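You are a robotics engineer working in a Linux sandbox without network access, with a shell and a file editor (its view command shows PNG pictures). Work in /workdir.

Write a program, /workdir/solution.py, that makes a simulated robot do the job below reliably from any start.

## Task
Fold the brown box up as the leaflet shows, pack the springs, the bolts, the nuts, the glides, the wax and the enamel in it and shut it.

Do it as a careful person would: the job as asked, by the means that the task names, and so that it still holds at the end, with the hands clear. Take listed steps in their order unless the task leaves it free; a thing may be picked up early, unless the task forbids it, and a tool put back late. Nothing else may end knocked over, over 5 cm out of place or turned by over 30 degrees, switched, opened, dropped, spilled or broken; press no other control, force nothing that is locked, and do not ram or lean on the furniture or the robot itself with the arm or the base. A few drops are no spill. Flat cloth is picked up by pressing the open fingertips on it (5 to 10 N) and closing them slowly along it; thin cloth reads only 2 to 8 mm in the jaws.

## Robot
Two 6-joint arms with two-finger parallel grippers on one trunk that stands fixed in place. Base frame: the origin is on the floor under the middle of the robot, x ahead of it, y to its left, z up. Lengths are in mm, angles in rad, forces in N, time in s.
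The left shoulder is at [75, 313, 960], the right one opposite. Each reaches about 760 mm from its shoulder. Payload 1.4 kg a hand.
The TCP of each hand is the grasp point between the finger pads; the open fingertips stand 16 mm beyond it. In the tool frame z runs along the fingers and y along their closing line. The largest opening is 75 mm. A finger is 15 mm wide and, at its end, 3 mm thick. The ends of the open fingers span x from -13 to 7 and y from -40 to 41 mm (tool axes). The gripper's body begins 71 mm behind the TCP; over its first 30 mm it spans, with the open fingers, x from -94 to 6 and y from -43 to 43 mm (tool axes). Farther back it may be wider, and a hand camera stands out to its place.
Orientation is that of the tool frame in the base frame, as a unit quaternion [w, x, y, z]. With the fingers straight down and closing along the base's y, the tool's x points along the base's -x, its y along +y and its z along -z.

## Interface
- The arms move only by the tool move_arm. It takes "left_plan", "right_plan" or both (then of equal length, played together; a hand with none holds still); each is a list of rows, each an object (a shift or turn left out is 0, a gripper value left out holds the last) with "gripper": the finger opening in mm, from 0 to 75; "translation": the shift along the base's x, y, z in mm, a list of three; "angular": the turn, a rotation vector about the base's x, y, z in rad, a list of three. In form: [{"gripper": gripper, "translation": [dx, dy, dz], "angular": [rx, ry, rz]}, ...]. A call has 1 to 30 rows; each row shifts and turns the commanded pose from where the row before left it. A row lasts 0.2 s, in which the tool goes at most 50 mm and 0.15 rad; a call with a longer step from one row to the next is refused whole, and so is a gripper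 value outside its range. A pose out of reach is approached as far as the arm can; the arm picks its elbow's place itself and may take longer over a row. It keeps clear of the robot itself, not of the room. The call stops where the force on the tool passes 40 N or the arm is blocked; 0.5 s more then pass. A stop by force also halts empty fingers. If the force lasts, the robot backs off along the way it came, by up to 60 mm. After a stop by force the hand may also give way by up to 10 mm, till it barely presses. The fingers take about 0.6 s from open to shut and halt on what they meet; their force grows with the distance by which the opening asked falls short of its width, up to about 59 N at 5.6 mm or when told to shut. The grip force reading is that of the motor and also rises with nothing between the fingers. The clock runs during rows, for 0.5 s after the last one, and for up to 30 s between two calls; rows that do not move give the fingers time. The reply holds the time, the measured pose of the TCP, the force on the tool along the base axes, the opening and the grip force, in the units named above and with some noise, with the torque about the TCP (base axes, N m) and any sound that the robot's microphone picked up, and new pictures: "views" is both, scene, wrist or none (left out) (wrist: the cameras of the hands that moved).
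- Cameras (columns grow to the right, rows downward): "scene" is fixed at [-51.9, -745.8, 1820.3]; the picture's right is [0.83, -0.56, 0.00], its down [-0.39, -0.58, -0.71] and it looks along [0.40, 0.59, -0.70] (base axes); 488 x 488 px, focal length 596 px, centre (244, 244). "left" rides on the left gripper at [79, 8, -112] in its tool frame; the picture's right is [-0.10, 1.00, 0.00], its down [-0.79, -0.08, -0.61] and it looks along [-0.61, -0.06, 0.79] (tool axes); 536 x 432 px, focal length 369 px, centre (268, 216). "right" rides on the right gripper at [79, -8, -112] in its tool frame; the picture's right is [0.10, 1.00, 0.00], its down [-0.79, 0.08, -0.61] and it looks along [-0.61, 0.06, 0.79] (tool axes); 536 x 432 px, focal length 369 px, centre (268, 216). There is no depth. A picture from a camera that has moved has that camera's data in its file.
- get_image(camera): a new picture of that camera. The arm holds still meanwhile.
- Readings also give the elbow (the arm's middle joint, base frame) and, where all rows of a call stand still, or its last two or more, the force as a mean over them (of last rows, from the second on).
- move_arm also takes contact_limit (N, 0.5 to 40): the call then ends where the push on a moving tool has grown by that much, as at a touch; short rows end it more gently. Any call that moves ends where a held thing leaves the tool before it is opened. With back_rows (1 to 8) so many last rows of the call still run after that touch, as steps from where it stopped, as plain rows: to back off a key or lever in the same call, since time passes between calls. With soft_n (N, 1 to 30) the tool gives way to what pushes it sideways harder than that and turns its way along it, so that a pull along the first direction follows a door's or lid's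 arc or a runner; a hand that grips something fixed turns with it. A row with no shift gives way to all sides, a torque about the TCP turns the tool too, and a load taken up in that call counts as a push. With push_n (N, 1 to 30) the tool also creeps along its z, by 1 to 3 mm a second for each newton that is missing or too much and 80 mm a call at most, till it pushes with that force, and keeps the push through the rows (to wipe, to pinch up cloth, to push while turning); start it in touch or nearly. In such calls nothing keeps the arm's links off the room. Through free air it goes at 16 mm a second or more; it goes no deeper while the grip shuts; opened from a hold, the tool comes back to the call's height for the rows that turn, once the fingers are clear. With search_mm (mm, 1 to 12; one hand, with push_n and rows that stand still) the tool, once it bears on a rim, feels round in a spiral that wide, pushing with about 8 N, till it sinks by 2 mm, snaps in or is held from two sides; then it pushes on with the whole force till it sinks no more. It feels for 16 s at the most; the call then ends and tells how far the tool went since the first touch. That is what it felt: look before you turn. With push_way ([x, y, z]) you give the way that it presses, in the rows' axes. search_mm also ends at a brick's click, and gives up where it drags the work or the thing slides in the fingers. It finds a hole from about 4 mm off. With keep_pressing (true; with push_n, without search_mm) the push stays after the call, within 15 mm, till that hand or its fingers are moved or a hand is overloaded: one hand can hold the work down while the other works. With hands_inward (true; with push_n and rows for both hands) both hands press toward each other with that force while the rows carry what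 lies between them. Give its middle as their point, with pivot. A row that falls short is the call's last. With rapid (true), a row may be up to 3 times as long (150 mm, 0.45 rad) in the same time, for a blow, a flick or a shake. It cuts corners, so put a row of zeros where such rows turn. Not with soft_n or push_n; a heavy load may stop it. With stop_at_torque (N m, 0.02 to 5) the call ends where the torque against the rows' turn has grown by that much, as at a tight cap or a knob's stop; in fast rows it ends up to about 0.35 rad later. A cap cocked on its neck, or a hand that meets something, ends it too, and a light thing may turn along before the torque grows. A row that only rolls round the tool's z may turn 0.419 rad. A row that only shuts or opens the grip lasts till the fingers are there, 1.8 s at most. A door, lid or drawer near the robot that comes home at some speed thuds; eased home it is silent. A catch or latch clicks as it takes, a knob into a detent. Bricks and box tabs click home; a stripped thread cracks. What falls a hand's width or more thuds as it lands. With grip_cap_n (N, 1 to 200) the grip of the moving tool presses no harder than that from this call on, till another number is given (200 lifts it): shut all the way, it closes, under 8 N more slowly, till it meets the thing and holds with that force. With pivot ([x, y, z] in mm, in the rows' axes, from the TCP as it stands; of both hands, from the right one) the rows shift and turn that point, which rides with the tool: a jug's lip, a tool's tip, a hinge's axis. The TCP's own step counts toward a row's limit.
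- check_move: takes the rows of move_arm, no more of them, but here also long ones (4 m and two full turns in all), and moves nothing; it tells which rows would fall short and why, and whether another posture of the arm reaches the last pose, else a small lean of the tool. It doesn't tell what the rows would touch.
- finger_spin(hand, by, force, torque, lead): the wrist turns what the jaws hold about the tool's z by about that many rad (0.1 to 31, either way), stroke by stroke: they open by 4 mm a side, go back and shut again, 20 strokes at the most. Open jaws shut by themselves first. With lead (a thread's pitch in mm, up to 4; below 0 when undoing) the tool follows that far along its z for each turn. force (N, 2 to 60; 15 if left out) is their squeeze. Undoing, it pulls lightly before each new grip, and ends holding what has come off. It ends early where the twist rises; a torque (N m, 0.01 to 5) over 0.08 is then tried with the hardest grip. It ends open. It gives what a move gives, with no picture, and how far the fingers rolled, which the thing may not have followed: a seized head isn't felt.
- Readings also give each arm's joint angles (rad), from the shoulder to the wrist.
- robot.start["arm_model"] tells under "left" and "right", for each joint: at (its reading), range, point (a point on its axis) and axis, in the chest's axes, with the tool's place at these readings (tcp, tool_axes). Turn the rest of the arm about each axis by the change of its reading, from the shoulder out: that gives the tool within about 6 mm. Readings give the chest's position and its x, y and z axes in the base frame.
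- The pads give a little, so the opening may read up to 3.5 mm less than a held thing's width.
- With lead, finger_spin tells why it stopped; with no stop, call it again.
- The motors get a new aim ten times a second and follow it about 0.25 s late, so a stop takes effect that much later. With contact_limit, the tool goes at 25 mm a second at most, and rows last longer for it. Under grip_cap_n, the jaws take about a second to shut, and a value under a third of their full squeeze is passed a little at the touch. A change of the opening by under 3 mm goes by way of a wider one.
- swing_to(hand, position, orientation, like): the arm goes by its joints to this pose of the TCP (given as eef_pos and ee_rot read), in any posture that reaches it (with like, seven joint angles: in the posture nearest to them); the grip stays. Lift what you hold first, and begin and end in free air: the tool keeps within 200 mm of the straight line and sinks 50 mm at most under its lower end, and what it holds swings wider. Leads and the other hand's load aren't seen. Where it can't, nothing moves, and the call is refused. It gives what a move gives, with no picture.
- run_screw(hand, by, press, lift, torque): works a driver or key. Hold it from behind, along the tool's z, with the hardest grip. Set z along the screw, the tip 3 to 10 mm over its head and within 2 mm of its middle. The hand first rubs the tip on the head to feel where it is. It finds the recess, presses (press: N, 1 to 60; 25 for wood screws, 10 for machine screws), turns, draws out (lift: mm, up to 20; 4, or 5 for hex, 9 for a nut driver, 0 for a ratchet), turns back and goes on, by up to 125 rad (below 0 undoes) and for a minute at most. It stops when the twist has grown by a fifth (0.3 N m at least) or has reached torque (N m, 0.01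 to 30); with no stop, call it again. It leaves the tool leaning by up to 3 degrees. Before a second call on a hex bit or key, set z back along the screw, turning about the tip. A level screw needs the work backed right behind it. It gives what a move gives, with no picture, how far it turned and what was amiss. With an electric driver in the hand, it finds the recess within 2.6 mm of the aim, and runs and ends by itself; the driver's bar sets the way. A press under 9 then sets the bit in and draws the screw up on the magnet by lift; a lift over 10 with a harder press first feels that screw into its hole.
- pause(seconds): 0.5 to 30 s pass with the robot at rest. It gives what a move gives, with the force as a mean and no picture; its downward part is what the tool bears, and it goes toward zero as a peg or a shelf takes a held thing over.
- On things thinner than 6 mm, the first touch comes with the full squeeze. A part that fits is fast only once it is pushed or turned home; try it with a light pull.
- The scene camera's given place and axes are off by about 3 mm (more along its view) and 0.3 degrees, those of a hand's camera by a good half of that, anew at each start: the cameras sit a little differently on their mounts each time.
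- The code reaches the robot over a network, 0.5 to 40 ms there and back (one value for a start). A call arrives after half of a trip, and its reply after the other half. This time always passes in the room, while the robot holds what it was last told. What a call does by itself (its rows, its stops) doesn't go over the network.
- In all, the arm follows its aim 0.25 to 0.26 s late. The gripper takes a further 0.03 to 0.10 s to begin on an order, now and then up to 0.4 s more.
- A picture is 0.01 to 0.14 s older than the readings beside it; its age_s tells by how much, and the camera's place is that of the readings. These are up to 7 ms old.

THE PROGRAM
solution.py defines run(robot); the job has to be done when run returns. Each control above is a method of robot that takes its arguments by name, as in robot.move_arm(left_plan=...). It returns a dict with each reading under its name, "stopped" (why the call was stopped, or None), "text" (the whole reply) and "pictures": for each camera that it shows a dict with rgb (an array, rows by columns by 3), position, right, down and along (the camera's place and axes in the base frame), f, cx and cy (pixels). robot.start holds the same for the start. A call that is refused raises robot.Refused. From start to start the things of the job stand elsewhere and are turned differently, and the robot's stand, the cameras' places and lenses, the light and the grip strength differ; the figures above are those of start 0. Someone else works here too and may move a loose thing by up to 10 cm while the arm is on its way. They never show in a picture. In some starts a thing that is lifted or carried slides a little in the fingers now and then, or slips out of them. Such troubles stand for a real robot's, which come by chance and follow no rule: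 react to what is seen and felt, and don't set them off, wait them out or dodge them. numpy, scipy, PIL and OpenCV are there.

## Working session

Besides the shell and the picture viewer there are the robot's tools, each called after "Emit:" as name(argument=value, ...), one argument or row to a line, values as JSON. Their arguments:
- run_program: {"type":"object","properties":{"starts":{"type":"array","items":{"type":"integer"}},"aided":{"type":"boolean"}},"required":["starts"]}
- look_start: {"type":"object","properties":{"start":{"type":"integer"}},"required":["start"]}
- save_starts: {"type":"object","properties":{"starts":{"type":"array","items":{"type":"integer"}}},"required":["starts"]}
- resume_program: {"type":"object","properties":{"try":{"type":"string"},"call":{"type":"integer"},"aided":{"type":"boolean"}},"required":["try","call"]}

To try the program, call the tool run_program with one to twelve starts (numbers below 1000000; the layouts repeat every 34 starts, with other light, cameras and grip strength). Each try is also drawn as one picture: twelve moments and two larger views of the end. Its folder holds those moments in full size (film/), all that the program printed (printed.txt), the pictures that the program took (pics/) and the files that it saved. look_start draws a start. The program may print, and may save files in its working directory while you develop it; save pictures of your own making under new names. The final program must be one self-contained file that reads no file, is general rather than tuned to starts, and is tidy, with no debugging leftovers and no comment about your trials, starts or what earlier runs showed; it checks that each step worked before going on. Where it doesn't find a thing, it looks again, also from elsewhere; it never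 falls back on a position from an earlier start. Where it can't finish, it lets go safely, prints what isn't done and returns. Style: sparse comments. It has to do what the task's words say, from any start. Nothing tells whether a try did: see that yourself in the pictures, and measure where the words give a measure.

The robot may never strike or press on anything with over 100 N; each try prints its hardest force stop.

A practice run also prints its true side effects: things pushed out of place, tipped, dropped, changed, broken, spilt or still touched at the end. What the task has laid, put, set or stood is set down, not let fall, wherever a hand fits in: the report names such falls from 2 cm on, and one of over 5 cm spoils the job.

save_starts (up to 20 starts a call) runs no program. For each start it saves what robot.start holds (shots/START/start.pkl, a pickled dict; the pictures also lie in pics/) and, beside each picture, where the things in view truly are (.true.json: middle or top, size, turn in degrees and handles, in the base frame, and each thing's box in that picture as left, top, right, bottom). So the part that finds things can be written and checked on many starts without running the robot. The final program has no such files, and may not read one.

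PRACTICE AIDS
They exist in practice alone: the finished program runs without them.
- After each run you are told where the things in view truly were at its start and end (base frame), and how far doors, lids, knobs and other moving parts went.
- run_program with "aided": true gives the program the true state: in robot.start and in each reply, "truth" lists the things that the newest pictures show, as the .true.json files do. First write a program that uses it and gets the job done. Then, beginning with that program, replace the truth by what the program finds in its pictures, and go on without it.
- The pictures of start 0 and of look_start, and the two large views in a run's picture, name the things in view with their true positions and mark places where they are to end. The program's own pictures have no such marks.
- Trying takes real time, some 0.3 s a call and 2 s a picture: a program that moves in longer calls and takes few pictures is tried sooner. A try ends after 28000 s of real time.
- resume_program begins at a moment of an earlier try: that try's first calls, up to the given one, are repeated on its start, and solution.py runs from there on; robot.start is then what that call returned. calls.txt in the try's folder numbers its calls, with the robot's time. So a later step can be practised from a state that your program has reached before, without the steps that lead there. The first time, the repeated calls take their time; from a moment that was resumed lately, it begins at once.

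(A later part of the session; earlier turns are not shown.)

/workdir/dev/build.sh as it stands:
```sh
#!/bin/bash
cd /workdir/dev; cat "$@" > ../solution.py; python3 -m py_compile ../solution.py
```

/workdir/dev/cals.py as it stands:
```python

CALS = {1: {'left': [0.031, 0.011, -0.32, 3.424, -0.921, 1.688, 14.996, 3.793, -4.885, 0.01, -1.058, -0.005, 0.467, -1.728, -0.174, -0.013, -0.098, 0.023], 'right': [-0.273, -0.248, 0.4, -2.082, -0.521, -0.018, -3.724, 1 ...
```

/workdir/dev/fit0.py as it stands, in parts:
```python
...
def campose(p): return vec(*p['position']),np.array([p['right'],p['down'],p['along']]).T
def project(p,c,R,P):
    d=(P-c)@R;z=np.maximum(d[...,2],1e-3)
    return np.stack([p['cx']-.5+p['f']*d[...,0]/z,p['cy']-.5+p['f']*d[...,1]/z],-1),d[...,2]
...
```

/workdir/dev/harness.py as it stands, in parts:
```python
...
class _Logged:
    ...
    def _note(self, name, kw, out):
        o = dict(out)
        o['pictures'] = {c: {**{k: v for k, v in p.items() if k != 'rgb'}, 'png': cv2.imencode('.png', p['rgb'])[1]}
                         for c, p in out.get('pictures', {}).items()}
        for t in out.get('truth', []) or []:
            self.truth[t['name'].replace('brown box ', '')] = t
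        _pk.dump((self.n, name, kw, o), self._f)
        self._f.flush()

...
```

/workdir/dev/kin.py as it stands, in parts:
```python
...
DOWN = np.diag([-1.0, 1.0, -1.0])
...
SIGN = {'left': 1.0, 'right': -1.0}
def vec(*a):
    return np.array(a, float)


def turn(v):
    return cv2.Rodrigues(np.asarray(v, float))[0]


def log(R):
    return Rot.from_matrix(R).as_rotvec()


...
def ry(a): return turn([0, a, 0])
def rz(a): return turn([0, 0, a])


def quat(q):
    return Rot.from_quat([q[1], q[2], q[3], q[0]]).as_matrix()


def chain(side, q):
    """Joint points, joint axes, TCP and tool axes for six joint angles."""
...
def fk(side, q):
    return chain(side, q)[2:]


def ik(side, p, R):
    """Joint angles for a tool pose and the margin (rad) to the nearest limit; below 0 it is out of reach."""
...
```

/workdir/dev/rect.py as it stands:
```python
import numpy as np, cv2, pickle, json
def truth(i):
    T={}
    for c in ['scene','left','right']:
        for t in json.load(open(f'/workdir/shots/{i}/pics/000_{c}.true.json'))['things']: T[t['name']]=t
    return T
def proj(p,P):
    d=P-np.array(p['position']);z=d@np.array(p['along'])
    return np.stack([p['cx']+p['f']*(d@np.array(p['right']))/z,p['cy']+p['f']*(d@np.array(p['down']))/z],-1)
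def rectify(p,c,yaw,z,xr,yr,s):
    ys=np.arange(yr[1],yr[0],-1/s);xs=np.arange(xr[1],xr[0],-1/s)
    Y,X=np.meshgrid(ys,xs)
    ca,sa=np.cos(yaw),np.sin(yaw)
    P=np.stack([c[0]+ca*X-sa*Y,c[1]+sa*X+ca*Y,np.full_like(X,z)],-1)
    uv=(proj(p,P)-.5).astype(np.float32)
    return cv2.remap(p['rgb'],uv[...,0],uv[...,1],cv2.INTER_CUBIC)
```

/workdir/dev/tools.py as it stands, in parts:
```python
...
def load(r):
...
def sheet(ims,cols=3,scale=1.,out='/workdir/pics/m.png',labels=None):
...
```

```bash
cd /workdir/dev; cat > rig1.py <<'E'


FLEX = vec(0, 0.03, 0.11, 0.33, 0.53, 0)
PLAY = vec(0, 0.11, 0.15, 0.14, 0.12, 0)
MASSES = vec(1.2, 1.0, 0.45, 0.4, 0.7) * 9.81e-3
TIP = vec(0, 0, 16)


def true_pose(side, q, x):
    pts, axes, p, R = chain(side, q)
    cs = np.array([(pts[1] + pts[2]) / 2, (pts[2] + pts[3]) / 2, (pts[3] + pts[4]) / 2, pts[4] + R[:, 2] * 20, pts[4] + R @ vec(5, 0, 70)])
    t = np.zeros(6)
    for j in range(1, 6):
        d = MASSES[j - 1:] @ (cs[j - 1:] - pts[j])
        t[j] = d[0] * axes[j][1] - d[1] * axes[j][0]
    p, R = fk(side, q + np.radians(x[:6] + FLEX * t + PLAY * np.tanh(t / .05)))
    B = turn(np.radians(x[9:12]))
    o = vec(60, 300 * SIGN[side], 920)
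    return B @ (p - o) + o + x[6:9], B @ R


def aim(z, x):
    z = vec(*z) / np.linalg.norm(z)
    x = vec(*x) - z * (z @ x)
    x /= np.linalg.norm(x)
    return np.array([x, np.cross(z, x), z]).T


class Rig:
    def __init__(self, robot):
        self.robot = robot
        self.last = robot.start
        self.cal = {s: np.zeros(18) for s in SIGN}
        self.o, self.F = vec(0, 0, 0), np.eye(3)
        self.cmd = {s: self.read(s) for s in SIGN}
        self.goal = {}

    def read(self, s):
        return vec(*self.last[s + '_eef_pos']), quat(self.last[s + '_ee_rot'])

    def q(self, s):
        return np.delete(self.last[s + '_joint angles'], 2)

    def pose(self, s):
        p, R = true_pose(s, self.q(s), self.cal[s])
        return self.F.T @ (p + R @ TIP - self.o), self.F.T @ R

    def force(self, s):
        return self.F.T @ vec(*self.last.get(s + '_mean force', self.last[s + '_contact_force']))

    def to_read(self, s, tip, R):
        R = self.F @ R
        p = self.F @ tip + self.o - R @ TIP
        pr, Rr = p.copy(), R
        for _ in range(3):
            q, m = ik(s, pr, Rr)
            p0, R0 = fk(s, q)
            pt, Rt = true_pose(s, q, self.cal[s])
            pr, Rr = p - (pt - p0), R0 @ Rt.T @ R
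        return pr, Rr, m

    def go(self, left=None, right=None, step=35, rot=.12, rest=1, views='none', **kw):
        goals = {s: g if isinstance(g, list) else [g] for s, g in (('left', left), ('right', right)) if g is not None}
        plans = {s: [] for s in goals}
        for k in range(max(len(g) for g in goals.values())):
            seg = {}
            for s, g in goals.items():
                w = g[min(k, len(g) - 1)]
                p, R, m = self.to_read(s, vec(*w[0]), w[1])
                if m < 0: print('  REACH', s, w[0], np.degrees(ik(s, p, R)[0]), round(m, 2))
                seg[s] = (p - self.cmd[s][0], log(R @ self.cmd[s][1].T), w[2] if len(w) > 2 else None)
                self.cmd[s] = (p, R)
                self.goal[s] = (vec(*w[0]), w[1])
            n = int(max(1, *[np.ceil(max(np.linalg.norm(d) / step, np.linalg.norm(a) / rot)) for d, a, _ in seg.values()]))
            for s, (d, a, g) in seg.items():
                row = {'translation': (d / n).tolist(), 'angular': (a / n).tolist()}
                if g is not None: row['gripper'] = float(g)
                plans[s] += [row] * n
        for s in plans: plans[s] += [{}] * rest
        n = len(next(iter(plans.values())))
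        for i in range(0, n, 30):
            self.last = self.robot.move_arm(**{s + '_plan': p[i:i + 30] for s, p in plans.items()}, views=views if i + 30 >= n else 'none', **kw)
            short = [k for k in self.last if 'out of reach' in k]
            if self.last['stopped'] or short:
                print('  STOP', self.last['stopped'], [(k, self.last[k]) for k in short])
                for s in plans: self.cmd[s] = self.read(s)
                break
        return self.last

    def show(self, label, s):
        p, R = self.pose(s)
        g = self.goal.get(s, (p, R))
        print(f'{self.robot.n} {label} {s[0]} at', p, 'err', p - g[0], np.degrees(log(R @ g[1].T)), 'F', self.force(s), 'g', self.last[s + '_grip_width'])


def dev_rig(robot, start):
    rig = Rig(robot)
    rig.cal = {s: vec(*CALS[start][s]) for s in SIGN}
    rig.o = vec(*{1: (410, 52), 11: (360, 102)}[start], 751)
    return rig


def angles(robot, *names):
    T = {t['name'].replace('brown box ', ''): t for t in robot.last_truth}
    b = T.get('brown box')
    return (f"box {b['centre']} y{b['yaw']} t{b['tilt']} " if b else '') + ' '.join(f"{n}={t['now']:.0f}" for n, t in T.items() if 'now' in t and (abs(t['now']) > 0.6 or n in names))
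E
sed -i "s/        for t in out.get('truth', \[\]) or \[\]:/        self.last_truth = out.get('truth', []) or []\n        for t in self.last_truth:/" harness.py
cat > exp_grip.py <<'E'


def run(robot):
    rig = dev_rig(robot, 11)
    rig.go(left=((-60, 170, 200), DOWN), right=((-80, -300, 200), DOWN))
    Rr = aim((0, .85, -.5), (0, 0, -1))
    print(ik('right', rig.o + [-30, -40, 110], Rr))
    rig.go(right=((-30, -120, 130), Rr, 75))
    for g in (0, 75):
        for yaw in (0, -.8, -1.57):
            rig.go(left=((-30, 100, 110), rz(yaw) @ DOWN, g), rest=3)
            rig.go(right=((-30, -60, 110), Rr, 75), views='both')
            rig.show('x', 'left'); rig.show('x', 'right')
    rig.go(left=((-30, 100, 110), DOWN, 0), rest=3)
    # stiffness: press on the bare board
    rig.go(left=((0, 260, 40), DOWN, 0), right=((-80, -300, 200), DOWN))
    for z in (10, 5, 2, 0, -2, -4, -7, -10, -15, -20, -5, 0, 5):
        rig.go(left=((0, 260, z), DOWN), rest=3); rig.show('press', 'left')
    for d in (1, 2, 3, 4, 6, 8, 6, 4, 2, 0):
        rig.go(left=((0, 260 + d, 15), DOWN), rest=3); rig.show('small', 'left')
    rig.go(left=((0, 260, 100), DOWN))
E
./build.sh kin.py cals.py rig1.py exp_grip.py harness.py
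```

```text
(no output)
```

Emit:
run_program(
  starts=[11],
)

```text
start 11: the program ran to its end; ended at 68 s after 40 calls; force stops 0; side effects: none; picture: runs/005_start11/film.png
truly, at the start (base frame, mm): brown box middle [360.0, 102.0, 752.0], turned -180.0 degrees; springs middle [495.0, 463.0, 757.0], turned 150.0 degrees; brown box inside top [360.0, 100.0, 754.0], turned -180.0 degrees; bolts middle [313.0, 468.0, 757.0], turned -30.0 degrees; nuts middle [407.0, 363.0, 760.0], turned -55.0 degrees; glides middle [519.0, -400.0, 761.0], turned -78.0 degrees; wax middle [251.0, -451.0, 749.0], turned -102.0 degrees; enamel middle [350.0, -397.0, 760.0], turned 17.0 degrees; brown box lid flap middle [360.0, -253.0, 752.0], turned to 0.0 degrees (shut 90.0, open 0.0); brown box inner wall middle [360.0, 284.0, 752.0], turned to 0.0 degrees (shut 90.0, open 0.0); brown box wall top middle [360.0, 255.0, 752.0], turned to 0.0 degrees (shut 90.0, open 0.0); brown box right front ear middle [232.0, 224.0, 752.0], turned to -0.0 degrees (shut 90.0, open 0.0); brown box front wall middle [360.0, 225.0, 752.0], turned to -0.0 degrees (shut 90.0, open 0.0); brown box right lid wing middle [242.0, -143.0, 752.0], turned to 0.0 degrees (shut 90.0, open 0.0); brown box lid middle [360.0, -139.0, 752.0], turned to 0.0 degrees (shut 90.0, open 0.0); brown box left front ear middle [488.0, 224.0, 752.0], turned to -0.0 degrees (shut 90.0, open 0.0)
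truly, at the end (base frame, mm): brown box middle [360.0, 102.0, 752.0], turned -180.0 degrees; springs middle [495.0, 463.0, 757.0], turned 150.0 degrees; brown box inside top [360.0, 100.0, 754.0], turned -180.0 degrees; bolts middle [313.0, 468.0, 757.0], turned -30.0 degrees; nuts middle [407.0, 363.0, 760.0], turned -55.0 degrees; glides middle [519.0, -400.0, 761.0], turned -78.0 degrees; enamel middle [350.0, -397.0, 760.0], turned 17.0 degrees; brown box inner wall middle [360.0, 284.0, 752.0], turned to 0.0 degrees (shut 90.0, open 0.0); brown box wall top middle [360.0, 255.0, 752.0], turned to 0.0 degrees (shut 90.0, open 0.0); brown box front wall middle [360.0, 225.0, 752.0], turned to -0.0 degrees (shut 90.0, open 0.0); brown box right front ear middle [232.0, 224.0, 752.0], turned to -0.0 degrees (shut 90.0, open 0.0); brown box left front ear middle [488.0, 224.0, 752.0], turned to -0.0 degrees (shut 90.0, open 0.0); brown box right lid wing middle [242.0, -143.0, 752.0], turned to 0.0 degrees (shut 90.0, open 0.0); brown box lid flap middle [360.0, -253.0, 752.0], turned to 0.0 degrees (shut 90.0, open 0.0); brown box lid middle [360.0, -139.0, 752.0], turned to 0.0 degrees (shut 90.0, open 0.0); brown box right back ear middle [232.0, -21.0, 752.0], turned to 0.0 degrees (shut 90.0, open 0.0)
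truly, parts that move: brown box lid flap turns from 90 (shut) to 0 (open) degrees: 0 at the start, 0 to 0 on the way, 0 at the end; brown box inner wall turns from 90 (shut) to 0 (open) degrees: 0 at the start, 0 to 0 on the way, 0 at the end; brown box wall top turns from 90 (shut) to 0 (open) degrees: 0 at the start, 0 to 0 on the way, 0 at the end; brown box right front ear turns from 90 (shut) to 0 (open) degrees: -0 at the start, -0 to -0 on the way, -0 at the end; brown box front wall turns from 90 (shut) to 0 (open) degrees: -0 at the start, -0 to -0 on the way, -0 at the end; brown box right lid wing turns from 90 (shut) to 0 (open) degrees: 0 at the start, 0 to 0 on the way, 0 at the end; brown box lid turns from 90 (shut) to 0 (open) degrees: 0 at the start, 0 to 0 on the way, 0 at the end; brown box left front ear turns from 90 (shut) to 0 (open) degrees: -0 at the start, -0 to -0 on the way, -0 at the end
3
12 x r at [-33.7 -60.8 109. ] err [-3.7 -0.8 -1. ] [-0.2  0.2  0.4] F [-0.6 -0.9  1. ] g 75.0
14 x l at [-32.2  99.6 109.8] err [-2.2 -0.4 -0.2] [0.  0.5 0.6] F [ 0.9 -0.3 -0.8] g 74.3
14 x r at [-33.7 -60.8 109. ] err [-3.7 -0.8 -1. ] [-0.2  0.2  0.4] F [-0.9 -0.9  0.6] g 75.0
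17 press l at [  0.9 258.7  13.6] err [ 0.9 -1.3  3.6] [-0.2 -0.2  0.5] F [-0.8 -0.1  1.4] g 0.1
18 press l at [ -0.2 259.2   9. ] err [-0.2 -0.8  4. ] [-0.2 -0.1  0.5] F [-0.2  0.   1.7] g 0.1
19 press l at [  0.3 259.3   5.6] err [ 0.3 -0.7  3.6] [-0.2 -0.1  0.5] F [-0.3 -0.3  1.5] g 0.1
20 press l at [  0.8 259.4   3.9] err [ 0.8 -0.6  3.9] [-0.2 -0.2  0.5] F [ 0.1 -0.1  1.3] g 0.1
21 press l at [  0.2 259.3   2. ] err [ 0.2 -0.7  4. ] [-0.2 -0.1  0.5] F [-0.1 -0.3  1.4] g 0.1
22 press l at [  1.3 259.4  -0.1] err [ 1.3 -0.6  3.9] [-0.2 -0.2  0.5] F [-0.3 -0.1  1.8] g 0.1
23 press l at [  0.5 259.3  -0.7] err [ 0.5 -0.7  6.3] [-0.2 -0.1  0.5] F [2.1 0.  9.2] g 0.1
24 press l at [  0.5 260.   -1.4] err [ 0.5 -0.   8.6] [-0.1 -0.1  0.5] F [ 1.7 -0.1 16.3] g 0.1
25 press l at [ -1.  259.7  -2.5] err [-1.  -0.3 12.5] [-0.2  0.4  0.5] F [ 0.9 -0.8 26.5] g 0.1
26 press l at [ -3.9 258.9  -5.7] err [-3.9 -1.1 14.3] [-0.3  1.1  0.5] F [ 3.  -0.3 30.9] g 0.1
27 press l at [  0.6 259.3  -0.3] err [ 0.6 -0.7  4.7] [-0.2 -0.1  0.5] F [ 2.4 -0.2  7.6] g 0.1
28 press l at [  0.6 259.3   1.5] err [ 0.6 -0.7  1.5] [-0.2 -0.2  0.5] F [ 2.5  0.2 -1.9] g 0.1
29 press l at [ -1.3 259.3   5.7] err [-1.3 -0.7  0.7] [-0.3  0.   0.5] F [ 0.6 -0.1 -2.2] g 0.1
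30 small l at [  0.2 259.6  16.6] err [ 0.2 -1.4  1.6] [-0.2 -0.2  0.5] F [ 0.8 -0.2 -1.9] g 0.1
31 small l at [ -0.  260.7  16.6] err [-0.  -1.3  1.6] [-0.1 -0.1  0.5] F [ 0.9 -0.2 -1.9] g 0.1
32 small l at [ -0.2 262.   16.2] err [-0.2 -1.   1.2] [-0.1 -0.1  0.5] F [-1.1 -0.7 -0.6] g 0.1
33 small l at [  0.5 262.5  16.5] err [ 0.5 -1.5  1.5] [-0.1 -0.2  0.5] F [-1.2 -0.7 -0.6] g 0.1
34 small l at [  0.8 265.1  16.8] err [ 0.8 -0.9  1.8] [-0.1 -0.3  0.5] F [-1.7 -0.8 -0.4] g 0.1
35 small l at [  0.5 266.9  16.7] err [ 0.5 -1.1  1.7] [-0.1 -0.3  0.4] F [-0.1 -0.5  0.1] g 0.1
36 small l at [  0.2 265.8  16.8] err [ 0.2 -0.2  1.8] [-0.1 -0.2  0.3] F [-1.3 -0.3 -0.4] g 0.1
37 small l at [  0.2 264.3  16.5] err [0.2 0.3 1.5] [-0.1 -0.2 -0. ] F [ 1.4  0.7 -0. ] g 0.1
38 small l at [  0.9 262.9  17. ] err [0.9 0.9 2. ] [-0.1 -0.3 -0.3] F [ 2.4  0.7 -0.7] g 0.1
39 small l at [  0.6 260.   16.7] err [0.6 0.  1.7] [-0.2 -0.2 -0.4] F [ 1.8  0.8 -1.3] g 0.1
```

```bash
cd /workdir; cat runs/005*/printed.txt | cut -c1-200; cd dev; python3 - <<'E'
from tools import *
L=load('005');sheet([o['pictures']['right']['rgb'] for n,_,_,o in L[1:] if 'right' in o['pictures']],3)
E
```

```text
(array([ 0.7,  0.4,  2.2, -0.3,  0.9, -0.5]), np.float64(0.8371626005755299))
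4 x l at [-30.3  99.8 112.8] err [-0.3 -0.2  2.8] [-0.3  0.1 -0.4] F [-1.2  0.8  1.5] g 0.1
4 x r at [-34.  -62.1 108.6] err [-4.  -2.1 -1.4] [-0.3  0.2  0.5] F [-2.6 -1.9  1.3] g 75.0
6 x l at [-31.7  99.3 109.8] err [-1.7 -0.7 -0.2] [-0.1  0.5  0.4] F [ 1.4 -0.4 -0.6] g 0.1
6 x r at [-34.2 -61.2 109. ] err [-4.2 -1.2 -1. ] [-0.2  0.2  0.4] F [-2.1 -1.7  1. ] g 75.0
8 x l at [-31.5  99.4 109.5] err [-1.5 -0.6 -0.5] [-0.   0.6  0.7] F [ 2.7 -1.4 -0.2] g 0.1
8 x r at [-33.7 -60.8 109.6] err [-3.7 -0.8 -0.4] [-0.2  0.1  0.4] F [-1.5 -1.3  0.9] g 75.0
10 x l at [-29.3  99.3 109.9] err [ 0.7 -0.7 -0.1] [-0.2  0.  -0.6] F [ 1.1 -0.4 -0.4] g 74.3
10 x r at [-33.8 -60.9 108.9] err [-3.8 -0.9 -1.1] [-0.2  0.2  0.4] F [-1.1 -1.1  0.9] g 75.0
12 x l at [-30.4  99.5 110.7] err [-0.4 -0.5  0.7] [-0.2  0.2  0.3] F [ 0.7  0.3 -1. ] g 74.3
12 x r at [-33.7 -60.8 109. ] err [-3.7 -0.8 -1. ] [-0.2  0.2  0.4] F [-0.6 -0.9  1. ] g 75.0
14 x l at [-32.2  99.6 109.8] err [-2.2 -0.4 -0.2] [0.  0.5 0.6] F [ 0.9 -0.3 -0.8] g 74.3
14 x r at [-33.7 -60.8 109. ] err [-3.7 -0.8 -1. ] [-0.2  0.2  0.4] F [-0.9 -0.9  0.6] g 75.0
17 press l at [  0.9 258.7  13.6] err [ 0.9 -1.3  3.6] [-0.2 -0.2  0.5] F [-0.8 -0.1  1.4] g 0.1
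18 press l at [ -0.2 259.2   9. ] err [-0.2 -0.8  4. ] [-0.2 -0.1  0.5] F [-0.2  0.   1.7] g 0.1
19 press l at [  0.3 259.3   5.6] err [ 0.3 -0.7  3.6] [-0.2 -0.1  0.5] F [-0.3 -0.3  1.5] g 0.1
20 press l at [  0.8 259.4   3.9] err [ 0.8 -0.6  3.9] [-0.2 -0.2  0.5] F [ 0.1 -0.1  1.3] g 0.1
21 press l at [  0.2 259.3   2. ] err [ 0.2 -0.7  4. ] [-0.2 -0.1  0.5] F [-0.1 -0.3  1.4] g 0.1
22 press l at [  1.3 259.4  -0.1] err [ 1.3 -0.6  3.9] [-0.2 -0.2  0.5] F [-0.3 -0.1  1.8] g 0.1
23 press l at [  0.5 259.3  -0.7] err [ 0.5 -0.7  6.3] [-0.2 -0.1  0.5] F [2.1 0.  9.2] g 0.1
24 press l at [  0.5 260.   -1.4] err [ 0.5 -0.   8.6] [-0.1 -0.1  0.5] F [ 1.7 -0.1 16.3] g 0.1
25 press l at [ -1.  259.7  -2.5] err [-1.  -0.3 12.5] [-0.2  0.4  0.5] F [ 0.9 -0.8 26.5] g 0.1
26 press l at [ -3.9 258.9  -5.7] err [-3.9 -1.1 14.3] [-0.3  1.1  0.5] F [ 3.  -0.3 30.9] g 0.1
27 press l at [  0.6 259.3  -0.3] err [ 0.6 -0.7  4.7] [-0.2 -0.1  0.5] F [ 2.4 -0.2  7.6] g 0.1
28 press l at [  0.6 259.3   1.5] err [ 0.6 -0.7  1.5] [-0.2 -0.2  0.5] F [ 2.5  0.2 -1.9] g 0.1
29 press l at [ -1.3 259.3   5.7] err [-1.3 -0.7  0.7] [-0.3  0.   0.5] F [ 0.6 -0.1 -2.2] g 0.1
30 small l at [  0.2 259.6  16.6] err [ 0.2 -1.4  1.6] [-0.2 -0.2  0.5] F [ 0.8 -0.2 -1.9] g 0.1
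31 small l at [ -0.  260.7  16.6] err [-0.  -1.3  1.6] [-0.1 -0.1  0.5] F [ 0.9 -0.2 -1.9] g 0.1
32 small l at [ -0.2 262.   16.2] err [-0.2 -1.   1.2] [-0.1 -0.1  0.5] F [-1.1 -0.7 -0.6] g 0.1
33 small l at [  0.5 262.5  16.5] err [ 0.5 -1.5  1.5] [-0.1 -0.2  0.5] F [-1.2 -0.7 -0.6] g 0.1
34 small l at [  0.8 265.1  16.8] err [ 0.8 -0.9  1.8] [-0.1 -0.3  0.5] F [-1.7 -0.8 -0.4] g 0.1
35 small l at [  0.5 266.9  16.7] err [ 0.5 -1.1  1.7] [-0.1 -0.3  0.4] F [-0.1 -0.5  0.1] g 0.1
36 small l at [  0.2 265.8  16.8] err [ 0.2 -0.2  1.8] [-0.1 -0.2  0.3] F [-1.3 -0.3 -0.4] g 0.1
37 small l at [  0.2 264.3  16.5] err [0.2 0.3 1.5] [-0.1 -0.2 -0. ] F [ 1.4  0.7 -0. ] g 0.1
38 small l at [  0.9 262.9  17. ] err [0.9 0.9 2. ] [-0.1 -0.3 -0.3] F [ 2.4  0.7 -0.7] g 0.1
39 small l at [  0.6 260.   16.7] err [0.6 0.  1.7] [-0.2 -0.2 -0.4] F [ 1.8  0.8 -1.3] g 0.1
```

View /workdir/pics/m.png

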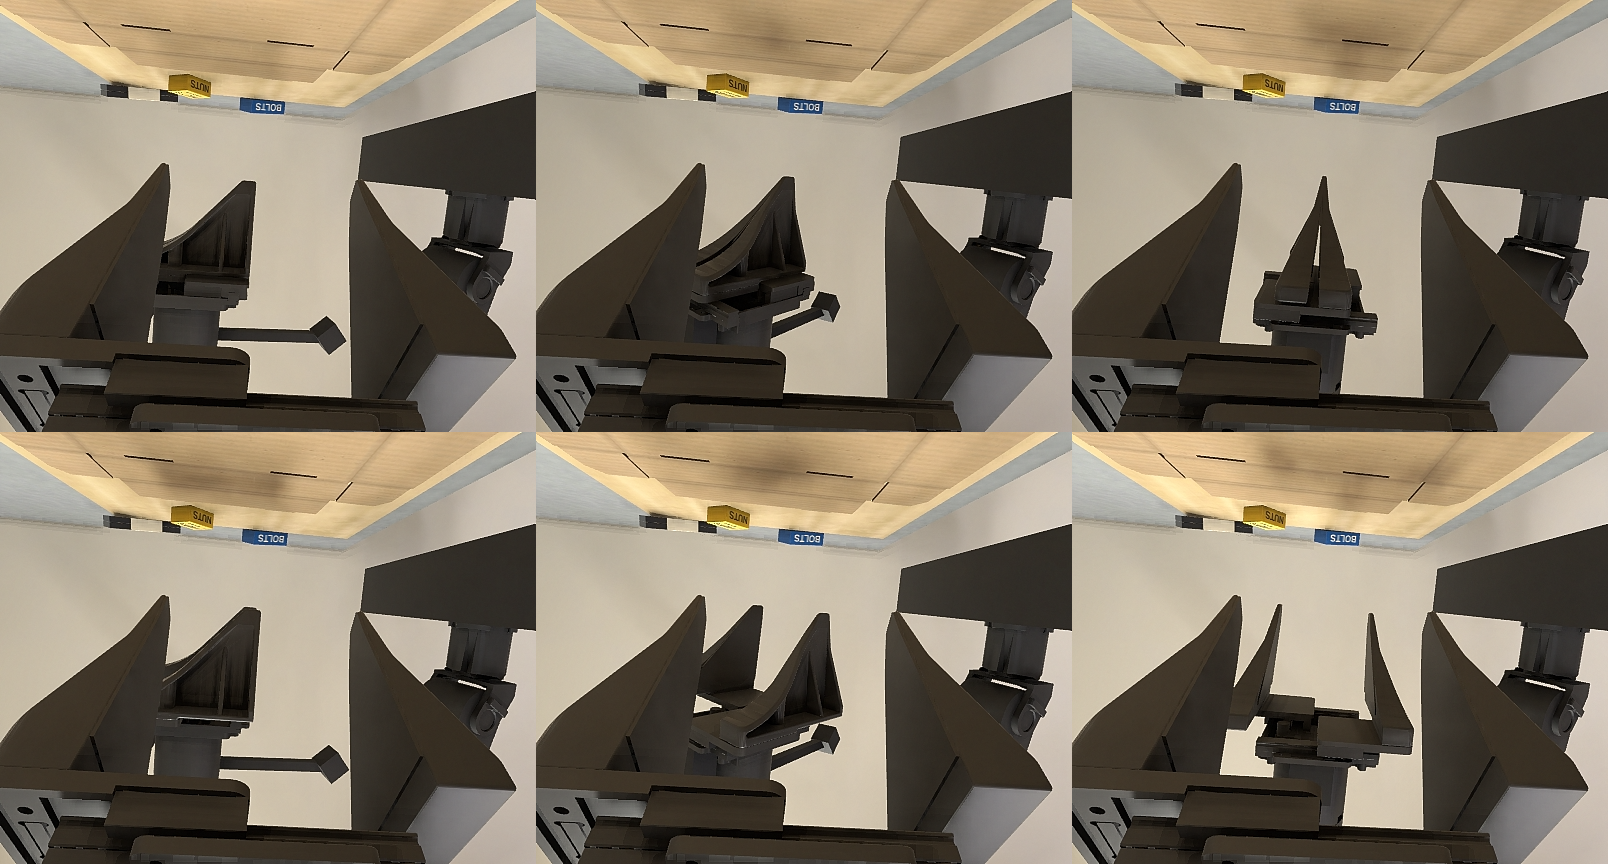

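```bash
cd /workdir/dev; cat kin.py cals.py rig1.py > rigmod.py; python3 - <<'E'
from tools import *
from rigmod import *
from fit0 import project,campose
L=load('005');ims=[]
S=[o for n,_,_,o in L[1:] if 'right' in o['pictures']]
def rect(o,plane,off):
    p=o['pictures']['right'];x=vec(*CALS[11]['right']);q=np.delete(o['right_joint angles'],2)
    p0,R0=fk('right',q);pt,Rt=true_pose('right',q,x);c0,Rc=campose(p)
    c=pt+Rt@(R0.T@(c0-p0)+x[12:15]);Rc=Rt@turn(np.radians(x[15:]))@R0.T@Rc
    pl,Rl=true_pose('left',np.delete(o['left_joint angles'],2),vec(*CALS[11]['left']))
    s=3;a=np.arange(-110,110,1/s) if plane=='x' else np.arange(-80,80,1/s);z=np.arange(-140,30,1/s);A,Z=np.meshgrid(a,z)
    P=np.stack([A,A*0+off,Z] if plane=='x' else [A*0+off,A,Z],-1)@Rl.T+pl
    uv=project(p,c,Rc,P)[0].astype(np.float32);im=cv2.remap(p['rgb'],uv[...,0],uv[...,1],cv2.INTER_CUBIC)
    im=(255*(im/255.)**.55).astype(np.uint8)
    for v in range(-100,101,20):
        u=int((v-a[0])*s);im[::4,max(0,min(u,im.shape[1]-1))]=(255,0,0);cv2.putText(im,str(v),(u+1,im.shape[0]-3),0,.4,(0,0,255))
    for v in range(-120,21,20):
        u=int((v-z[0])*s);im[u,::4]=(255,0,0);cv2.putText(im,str(v),(1,u-1),0,.4,(0,0,255))
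    return im
a=np.hstack([rect(S[0],'x',0),rect(S[2],'y',-3),rect(S[5],'y',-3)])
cv2.imwrite('/workdir/pics/m.png',a[...,::-1])
E
```

```text
(no output)
```

View /workdir/pics/m.png

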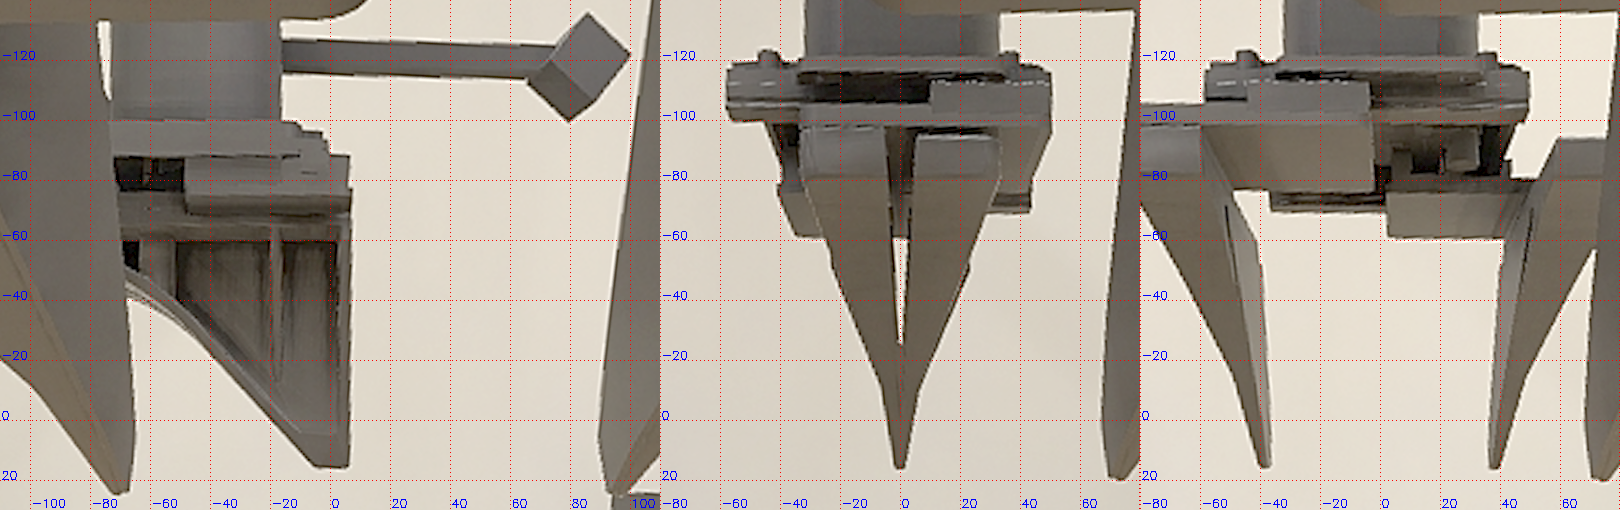

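```bash
cd /workdir
cd dev; cat > exp1.py <<'E'


def run(robot):
    rig = dev_rig(robot, 1)
    Rh = aim((.25, .55, -.8), (-.7, -.7, 0))
    Rl = aim((.5, 0, -.87), (0, 1, 0))
    rig.go(left=((-175, 60, 100), aim((.3, 0, -1), (-1, 1, 0)), 0), right=((0, -60, 100), Rh, 0))
    rig.go(left=((-163, 40, 15), Rl, 0), right=((0, -60, 15), Rh, 0), rest=2)
    rig.show('pre', 'left'); rig.show('pre', 'right')
    rig.go(left=((-163, 40, -5), Rl, 0), right=((0, -60, -6), Rh, 0), step=6, rest=2, views='both')
    rig.show('down', 'left'); rig.show('down', 'right')
    for x in (-156, -152, -148, -144, -140):
        rig.go(left=((x, 40, -5), Rl), step=3, rest=2, views='scene'); rig.show('in', 'left'); print('   ', angles(robot))
    for a in (10, 20, 30, 45, 60, 75, 90):
        r = 44
        rig.go(left=((-101.6 - r * np.cos(np.radians(a)), 40, -3 + r * np.sin(np.radians(a))), Rl), step=4, rest=2, views='scene'); rig.show('arc', 'left'); print('   ', angles(robot))
    rig.go(left=((-170, 40, 41), Rl), step=8, rest=3, views='both'); print('   ', angles(robot))
    robot.pause(seconds=10); robot.get_image(camera='scene'); print('   ', angles(robot))
E
./build.sh kin.py cals.py rig1.py exp1.py harness.py
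```

```text
(no output)
```

Emit:
run_program(
  starts=[1],
  aided=true,
)

```text
start 1: the program ran to its end; ended at 37 s after 18 calls; force stops 0; side effects: none; picture: runs/006_start1/film.png
truly, at the start (base frame, mm): brown box middle [410.0, 52.0, 752.0], turned -180.0 degrees; springs middle [481.0, 409.0, 758.0], turned 53.0 degrees; brown box inside top [410.0, 50.0, 754.0], turned -180.0 degrees; bolts middle [496.0, 303.0, 761.0], turned -168.0 degrees; nuts middle [306.0, 376.0, 760.0], turned -105.0 degrees; glides middle [439.0, -501.0, 750.0], turned 39.0 degrees; wax middle [327.0, -497.0, 749.0], turned 58.0 degrees; enamel middle [229.0, -350.0, 756.0], turned 42.0 degrees; brown box right side middle [282.0, 52.0, 752.0], turned to 0.0 degrees (shut 90.0, open 0.0); brown box right front ear middle [282.0, 174.0, 752.0], turned to -0.0 degrees (shut 90.0, open 0.0); brown box right back ear middle [282.0, -71.0, 752.0], turned to 0.0 degrees (shut 90.0, open 0.0); brown box front wall middle [410.0, 175.0, 752.0], turned to -0.0 degrees (shut 90.0, open 0.0); brown box lid flap middle [410.0, -303.0, 752.0], turned to 0.0 degrees (shut 90.0, open 0.0); brown box wall top middle [410.0, 205.0, 752.0], turned to 0.0 degrees (shut 90.0, open 0.0); brown box inner wall middle [410.0, 234.0, 752.0], turned to 0.0 degrees (shut 90.0, open 0.0); packing board middle [410.0, -30.0, 745.0], turned -90.0 degrees
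truly, at the end (base frame, mm): brown box middle [410.0, 52.0, 752.0], turned -180.0 degrees; springs middle [481.0, 409.0, 758.0], turned 53.0 degrees; brown box inside top [410.0, 50.0, 754.0], turned -180.0 degrees; bolts middle [496.0, 303.0, 761.0], turned -168.0 degrees; nuts middle [306.0, 376.0, 760.0], turned -105.0 degrees; glides middle [439.0, -501.0, 750.0], turned 39.0 degrees; wax middle [327.0, -497.0, 749.0], turned 58.0 degrees; enamel middle [229.0, -350.0, 756.0], turned 42.0 degrees; packing board middle [410.0, -30.0, 745.0], turned -90.0 degrees; brown box back wall middle [410.0, -71.0, 752.0], turned to -0.0 degrees (shut 90.0, open 0.0); brown box right side middle [282.0, 52.0, 752.0], turned to 0.0 degrees (shut 90.0, open 0.0); brown box right front ear middle [282.0, 174.0, 752.0], turned to -0.0 degrees (shut 90.0, open 0.0); brown box right back ear middle [282.0, -71.0, 752.0], turned to 0.0 degrees (shut 90.0, open 0.0); brown box left back ear middle [538.0, -71.0, 752.0], turned to 0.0 degrees (shut 90.0, open 0.0); brown box left side middle [538.0, 52.0, 752.0], turned to 0.0 degrees (shut 90.0, open 0.0); brown box lid middle [410.0, -189.0, 752.0], turned to 0.0 degrees (shut 90.0, open 0.0)
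truly, parts that move: brown box right side turns from 90 (shut) to 0 (open) degrees: 0 at the start, 0 to 0 on the way, 0 at the end; brown box right front ear turns from 90 (shut) to 0 (open) degrees: -0 at the start, -0 to -0 on the way, -0 at the end; brown box right back ear turns from 90 (shut) to 0 (open) degrees: 0 at the start, 0 to 0 on the way, 0 at the end; brown box front wall turns from 90 (shut) to 0 (open) degrees: -0 at the start, -0 to -0 on the way, -0 at the end; brown box lid flap turns from 90 (shut) to 0 (open) degrees: 0 at the start, 0 to 0 on the way, 0 at the end; brown box wall top turns from 90 (shut) to 0 (open) degrees: 0 at the start, 0 to 0 on the way, 0 at the end; brown box inner wall turns from 90 (shut) to 0 (open) degrees: 0 at the start, 0 to 0 on the way, 0 at the end; brown box back wall turns from 90 (shut) to 0 (open) degrees: -0 at the start, -0 to -0 on the way, -0 at the end
the arm can', "row 2 (row 2: the arm would meet the robot's body; short by 3.0 mm and 0.017 rad)")]
5 in l at [-168.4   46.5   37.8] err [-16.4   6.5  42.8] [-5.1  4.4 11.9] F [0.  0.  1.4] g 0.0
    box [410.0, 52.0, 752.0] y-180.0 t0 
  STOP None [('left hand out of reach, approached as far as the arm can', "row 2 (row 2: the arm would meet the robot's body; short by 3.0 mm and 0.017 rad)")]
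6 in l at [-168.4   46.5   37.8] err [-20.4   6.5  42.8] [-5.1  4.4 11.9] F [0.  0.  0.3] g 0.0
    box [410.0, 52.0, 752.0] y-180.0 t0 
  STOP None [('left hand out of reach, approached as far as the arm can', "row 5 (row 5: the arm would meet the robot's body; short by 3.0 mm and 0.017 rad)")]
7 in l at [-166.9   45.4   35.4] err [-22.9   5.4  40.4] [-4.6  3.9 11. ] F [0.3 1.  1.4] g 0.0
    box [410.0, 52.0, 752.0] y-180.0 t0 
  STOP None [('left hand out of reach, approached as far as the arm can', "row 4 (row 4: the arm would meet the robot's body; short by 3.0 mm and 0.017 rad)")]
8 in l at [-166.9   45.4   35.4] err [-26.9   5.4  40.4] [-4.6  3.9 11. ] F [-0.1  0.4  1.1] g 0.0
    box [410.0, 52.0, 752.0] y-180.0 t0 
  STOP None [('left hand out of reach, approached as far as the arm can', "row 1 (row 1: the arm would meet the robot's body; short by 4.0 mm and 0.017 rad)")]
9 arc l at [-166.9   45.4   35.4] err [-21.9   5.4  30.8] [-4.6  3.9 11. ] F [-0.2  0.4  2.1] g 0.0
    box [410.0, 52.0, 752.0] y-180.0 t0 
10 arc l at [-142.6   40.1   11.2] err [ 0.3  0.1 -0.8] [-0.2 -0.  -0.5] F [-0.3 -0.1  1.9] g 0.0
    box [410.0, 52.0, 752.0] y-180.0 t0 
11 arc l at [-138.8   40.4   16.2] err [ 0.9  0.4 -2.8] [-0.2 -0.2 -0.5] F [-0.1 -0.1 -2.7] g 0.0
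    box [410.0, 52.0, 752.0] y-180.0 t0 
12 arc l at [-130.7   40.5   26.4] err [ 2.1  0.5 -1.7] [-0.1 -0.5 -0.4] F [-0.2 -0.5 -2.4] g 0.0
    box [410.0, 52.0, 752.0] y-180.0 t0 
13 arc l at [-120.4   41.    34.5] err [ 3.2  1.  -0.6] [-0.1 -0.9 -0.3] F [-0.3 -0.2 -2.3] g 0.0
    box [410.0, 52.0, 752.0] y-180.0 t0 
14 arc l at [-110.6   40.7   38.7] err [ 2.4  0.7 -0.8] [ 0.  -0.9 -0.2] F [-0.7  1.  -0.7] g 0.0
    box [410.0, 52.0, 752.0] y-180.0 t0 
15 arc l at [-98.1  41.   42.3] err [3.5 1.  1.3] [ 0.1 -1.2 -0.2] F [-1.6  2.4  1.1] g 0.0
    box [410.0, 52.0, 752.0] y-180.0 t0 
  STOP None [('left hand out of reach, approached as far as the arm can', "row 8 (row 8: the arm would meet the robot's body; short by 8.0 mm and 0.0 rad)")]
    box [410.0, 52.0, 752.0] y-180.0 t0 
    box [410.0, 52.0, 752.0] y-180.0 t0
```

```bash
cd /workdir/dev; python3 - <<'E'
from tools import *
from rect import *
ims=[]
for i in (11,2,6,1):
    s=pickle.load(open(f'/workdir/shots/{i}/start.pkl','rb'))
    im=rectify(s['pictures']['scene'],(0,0),0,893,(-200,260),(-550,550),.7);im=(255*(im/255.)**.6).astype(np.uint8)
    for y in range(-500,501,100): u=int((550-y)*.7);im[::4,u]=(255,0,0);cv2.putText(im,str(y),(u,10),0,.35,(0,0,255))
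    for x in range(-150,251,50): v=int((260-x)*.7);im[v,::4]=(255,0,0);cv2.putText(im,str(x),(0,v),0,.35,(0,0,255))
    ims.append(im)
sheet(ims,2)
for n,name,kw,o in load('006')[2:10:3]:
    from kin import *
    pts,ax,p,R=chain('left',np.delete(o['left_joint angles'],2));print(pts[3],pts[4],p,R[:,2]*10,R[:,0]*10)
E
```

```text
[ 155.    57.7 1036.2] [160.8  42.9 963.9] [227.7  80.2 809.7] [ 4.5 -0.3 -8.9] [-1.9  9.7 -1.3]
[ 154.8   58.4 1035.4] [160.6  43.4 963.2] [227.9  80.2 809.1] [ 4.5 -0.4 -8.9] [-1.8  9.7 -1.3]
[ 154.2   57.1 1032.1] [160.   42.  959.9] [229.2  79.2 806.7] [ 4.6 -0.4 -8.9] [-1.7  9.8 -1.3]
```

View /workdir/pics/m.png

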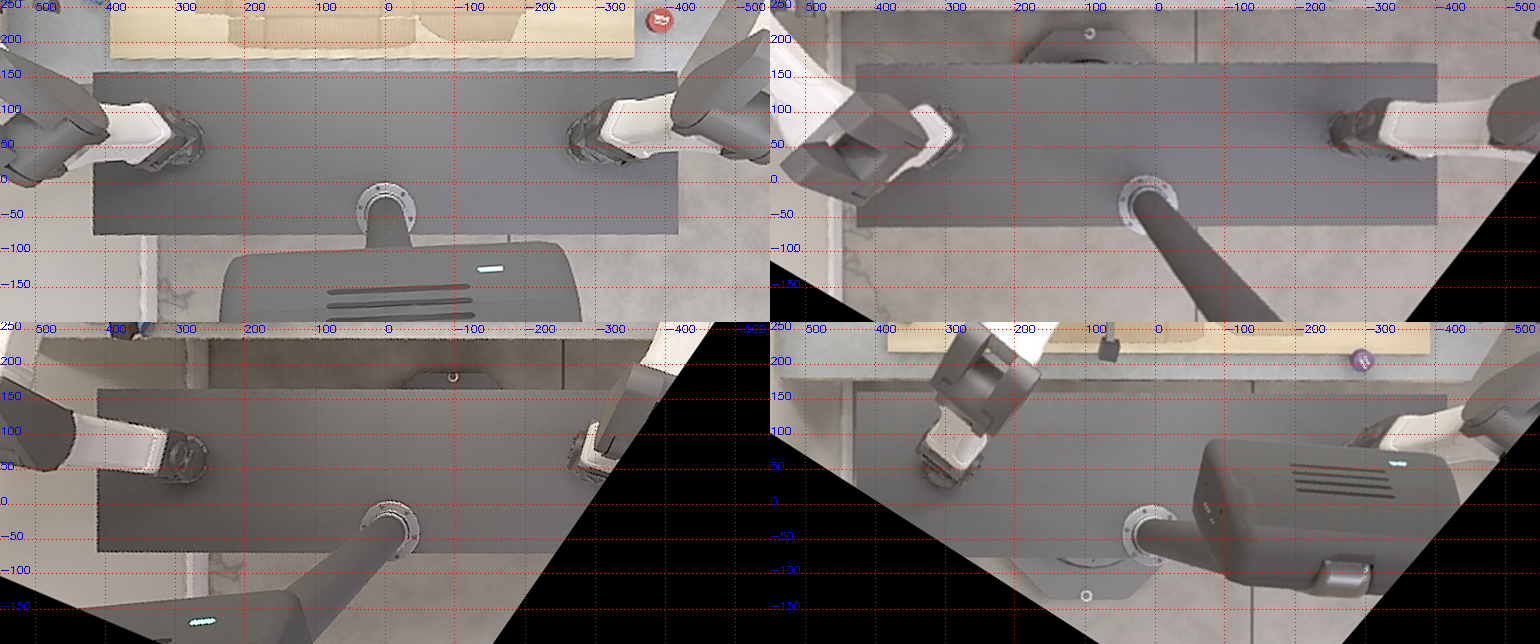

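```bash
cd /workdir/dev; cat > exp1.py <<'E'


def fin(p, R, g, side=1):
    return (vec(*p) - R[:, 1] * side * g / 2, R, g)


def run(robot):
    rig = dev_rig(robot, 1)
    Rh = aim((.25, .55, -.8), (-.7, -.7, 0))
    Rl = ry(-.12) @ aim((0, -.2, -1), (0, 1, 0))
    sd = 1 if Rl[0, 1] < 0 else -1
    rig.go(left=fin((-163, 60, 100), aim((0, 0, -1), (-1, 1, 0)), 60, sd), right=((0, -70, 100), Rh, 0))
    rig.go(left=fin((-161, 50, 15), Rl, 60, sd), right=((0, -70, 15), Rh, 0), rest=2)
    rig.go(left=fin((-161, 50, -4), Rl, 60, sd), right=((0, -70, -6), Rh, 0), step=6, rest=2, views='both')
    rig.show('down', 'left'); rig.show('down', 'right')
    for x in (-154, -150, -146):
        rig.go(left=fin((x, 50, -4), Rl, 60, sd), step=3, rest=2, views='wrist'); rig.show('in', 'left'); print('   ', angles(robot))
    for a in (10, 20, 30, 45, 60, 75, 90):
        r = 44
        rig.go(left=fin((-101.6 - r * np.cos(np.radians(a)), 50, -4 + r * np.sin(np.radians(a))), Rl, 60, sd), step=4, rest=2, views='wrist'); rig.show('arc', 'left'); print('   ', angles(robot))
    rig.go(left=fin((-140, 50, 60), Rl, 60, sd), step=8, rest=3, views='both'); print('   ', angles(robot))
    rig.go(left=((-80, 150, 100), Rl, 0))
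    Rc = aim((0, -1, -1), (1, 0, 0)) if False else aim((0, -1, -1), (-1, 0, 0))
    rig.go(left=((0, 220, 60), aim((0, -.5, -1), (-1, .5, 0)), 0))
    rig.go(left=((0, 216, 10), Rc, 0))
    rig.go(left=((0, 216, -5), Rc, 0), step=5, rest=2); rig.show('down', 'left')
    for y in (205, 200, 195, 185, 170):
        rig.go(left=((0, y, -5), Rc), step=3, rest=2, views='wrist'); rig.show('in', 'left'); print('   ', angles(robot))
    rig.go(left=((0, 170, 20), Rc), step=5, rest=2, views='both'); print('   ', angles(robot))
E
./build.sh kin.py cals.py rig1.py exp1.py harness.py
```

```text
(no output)
```

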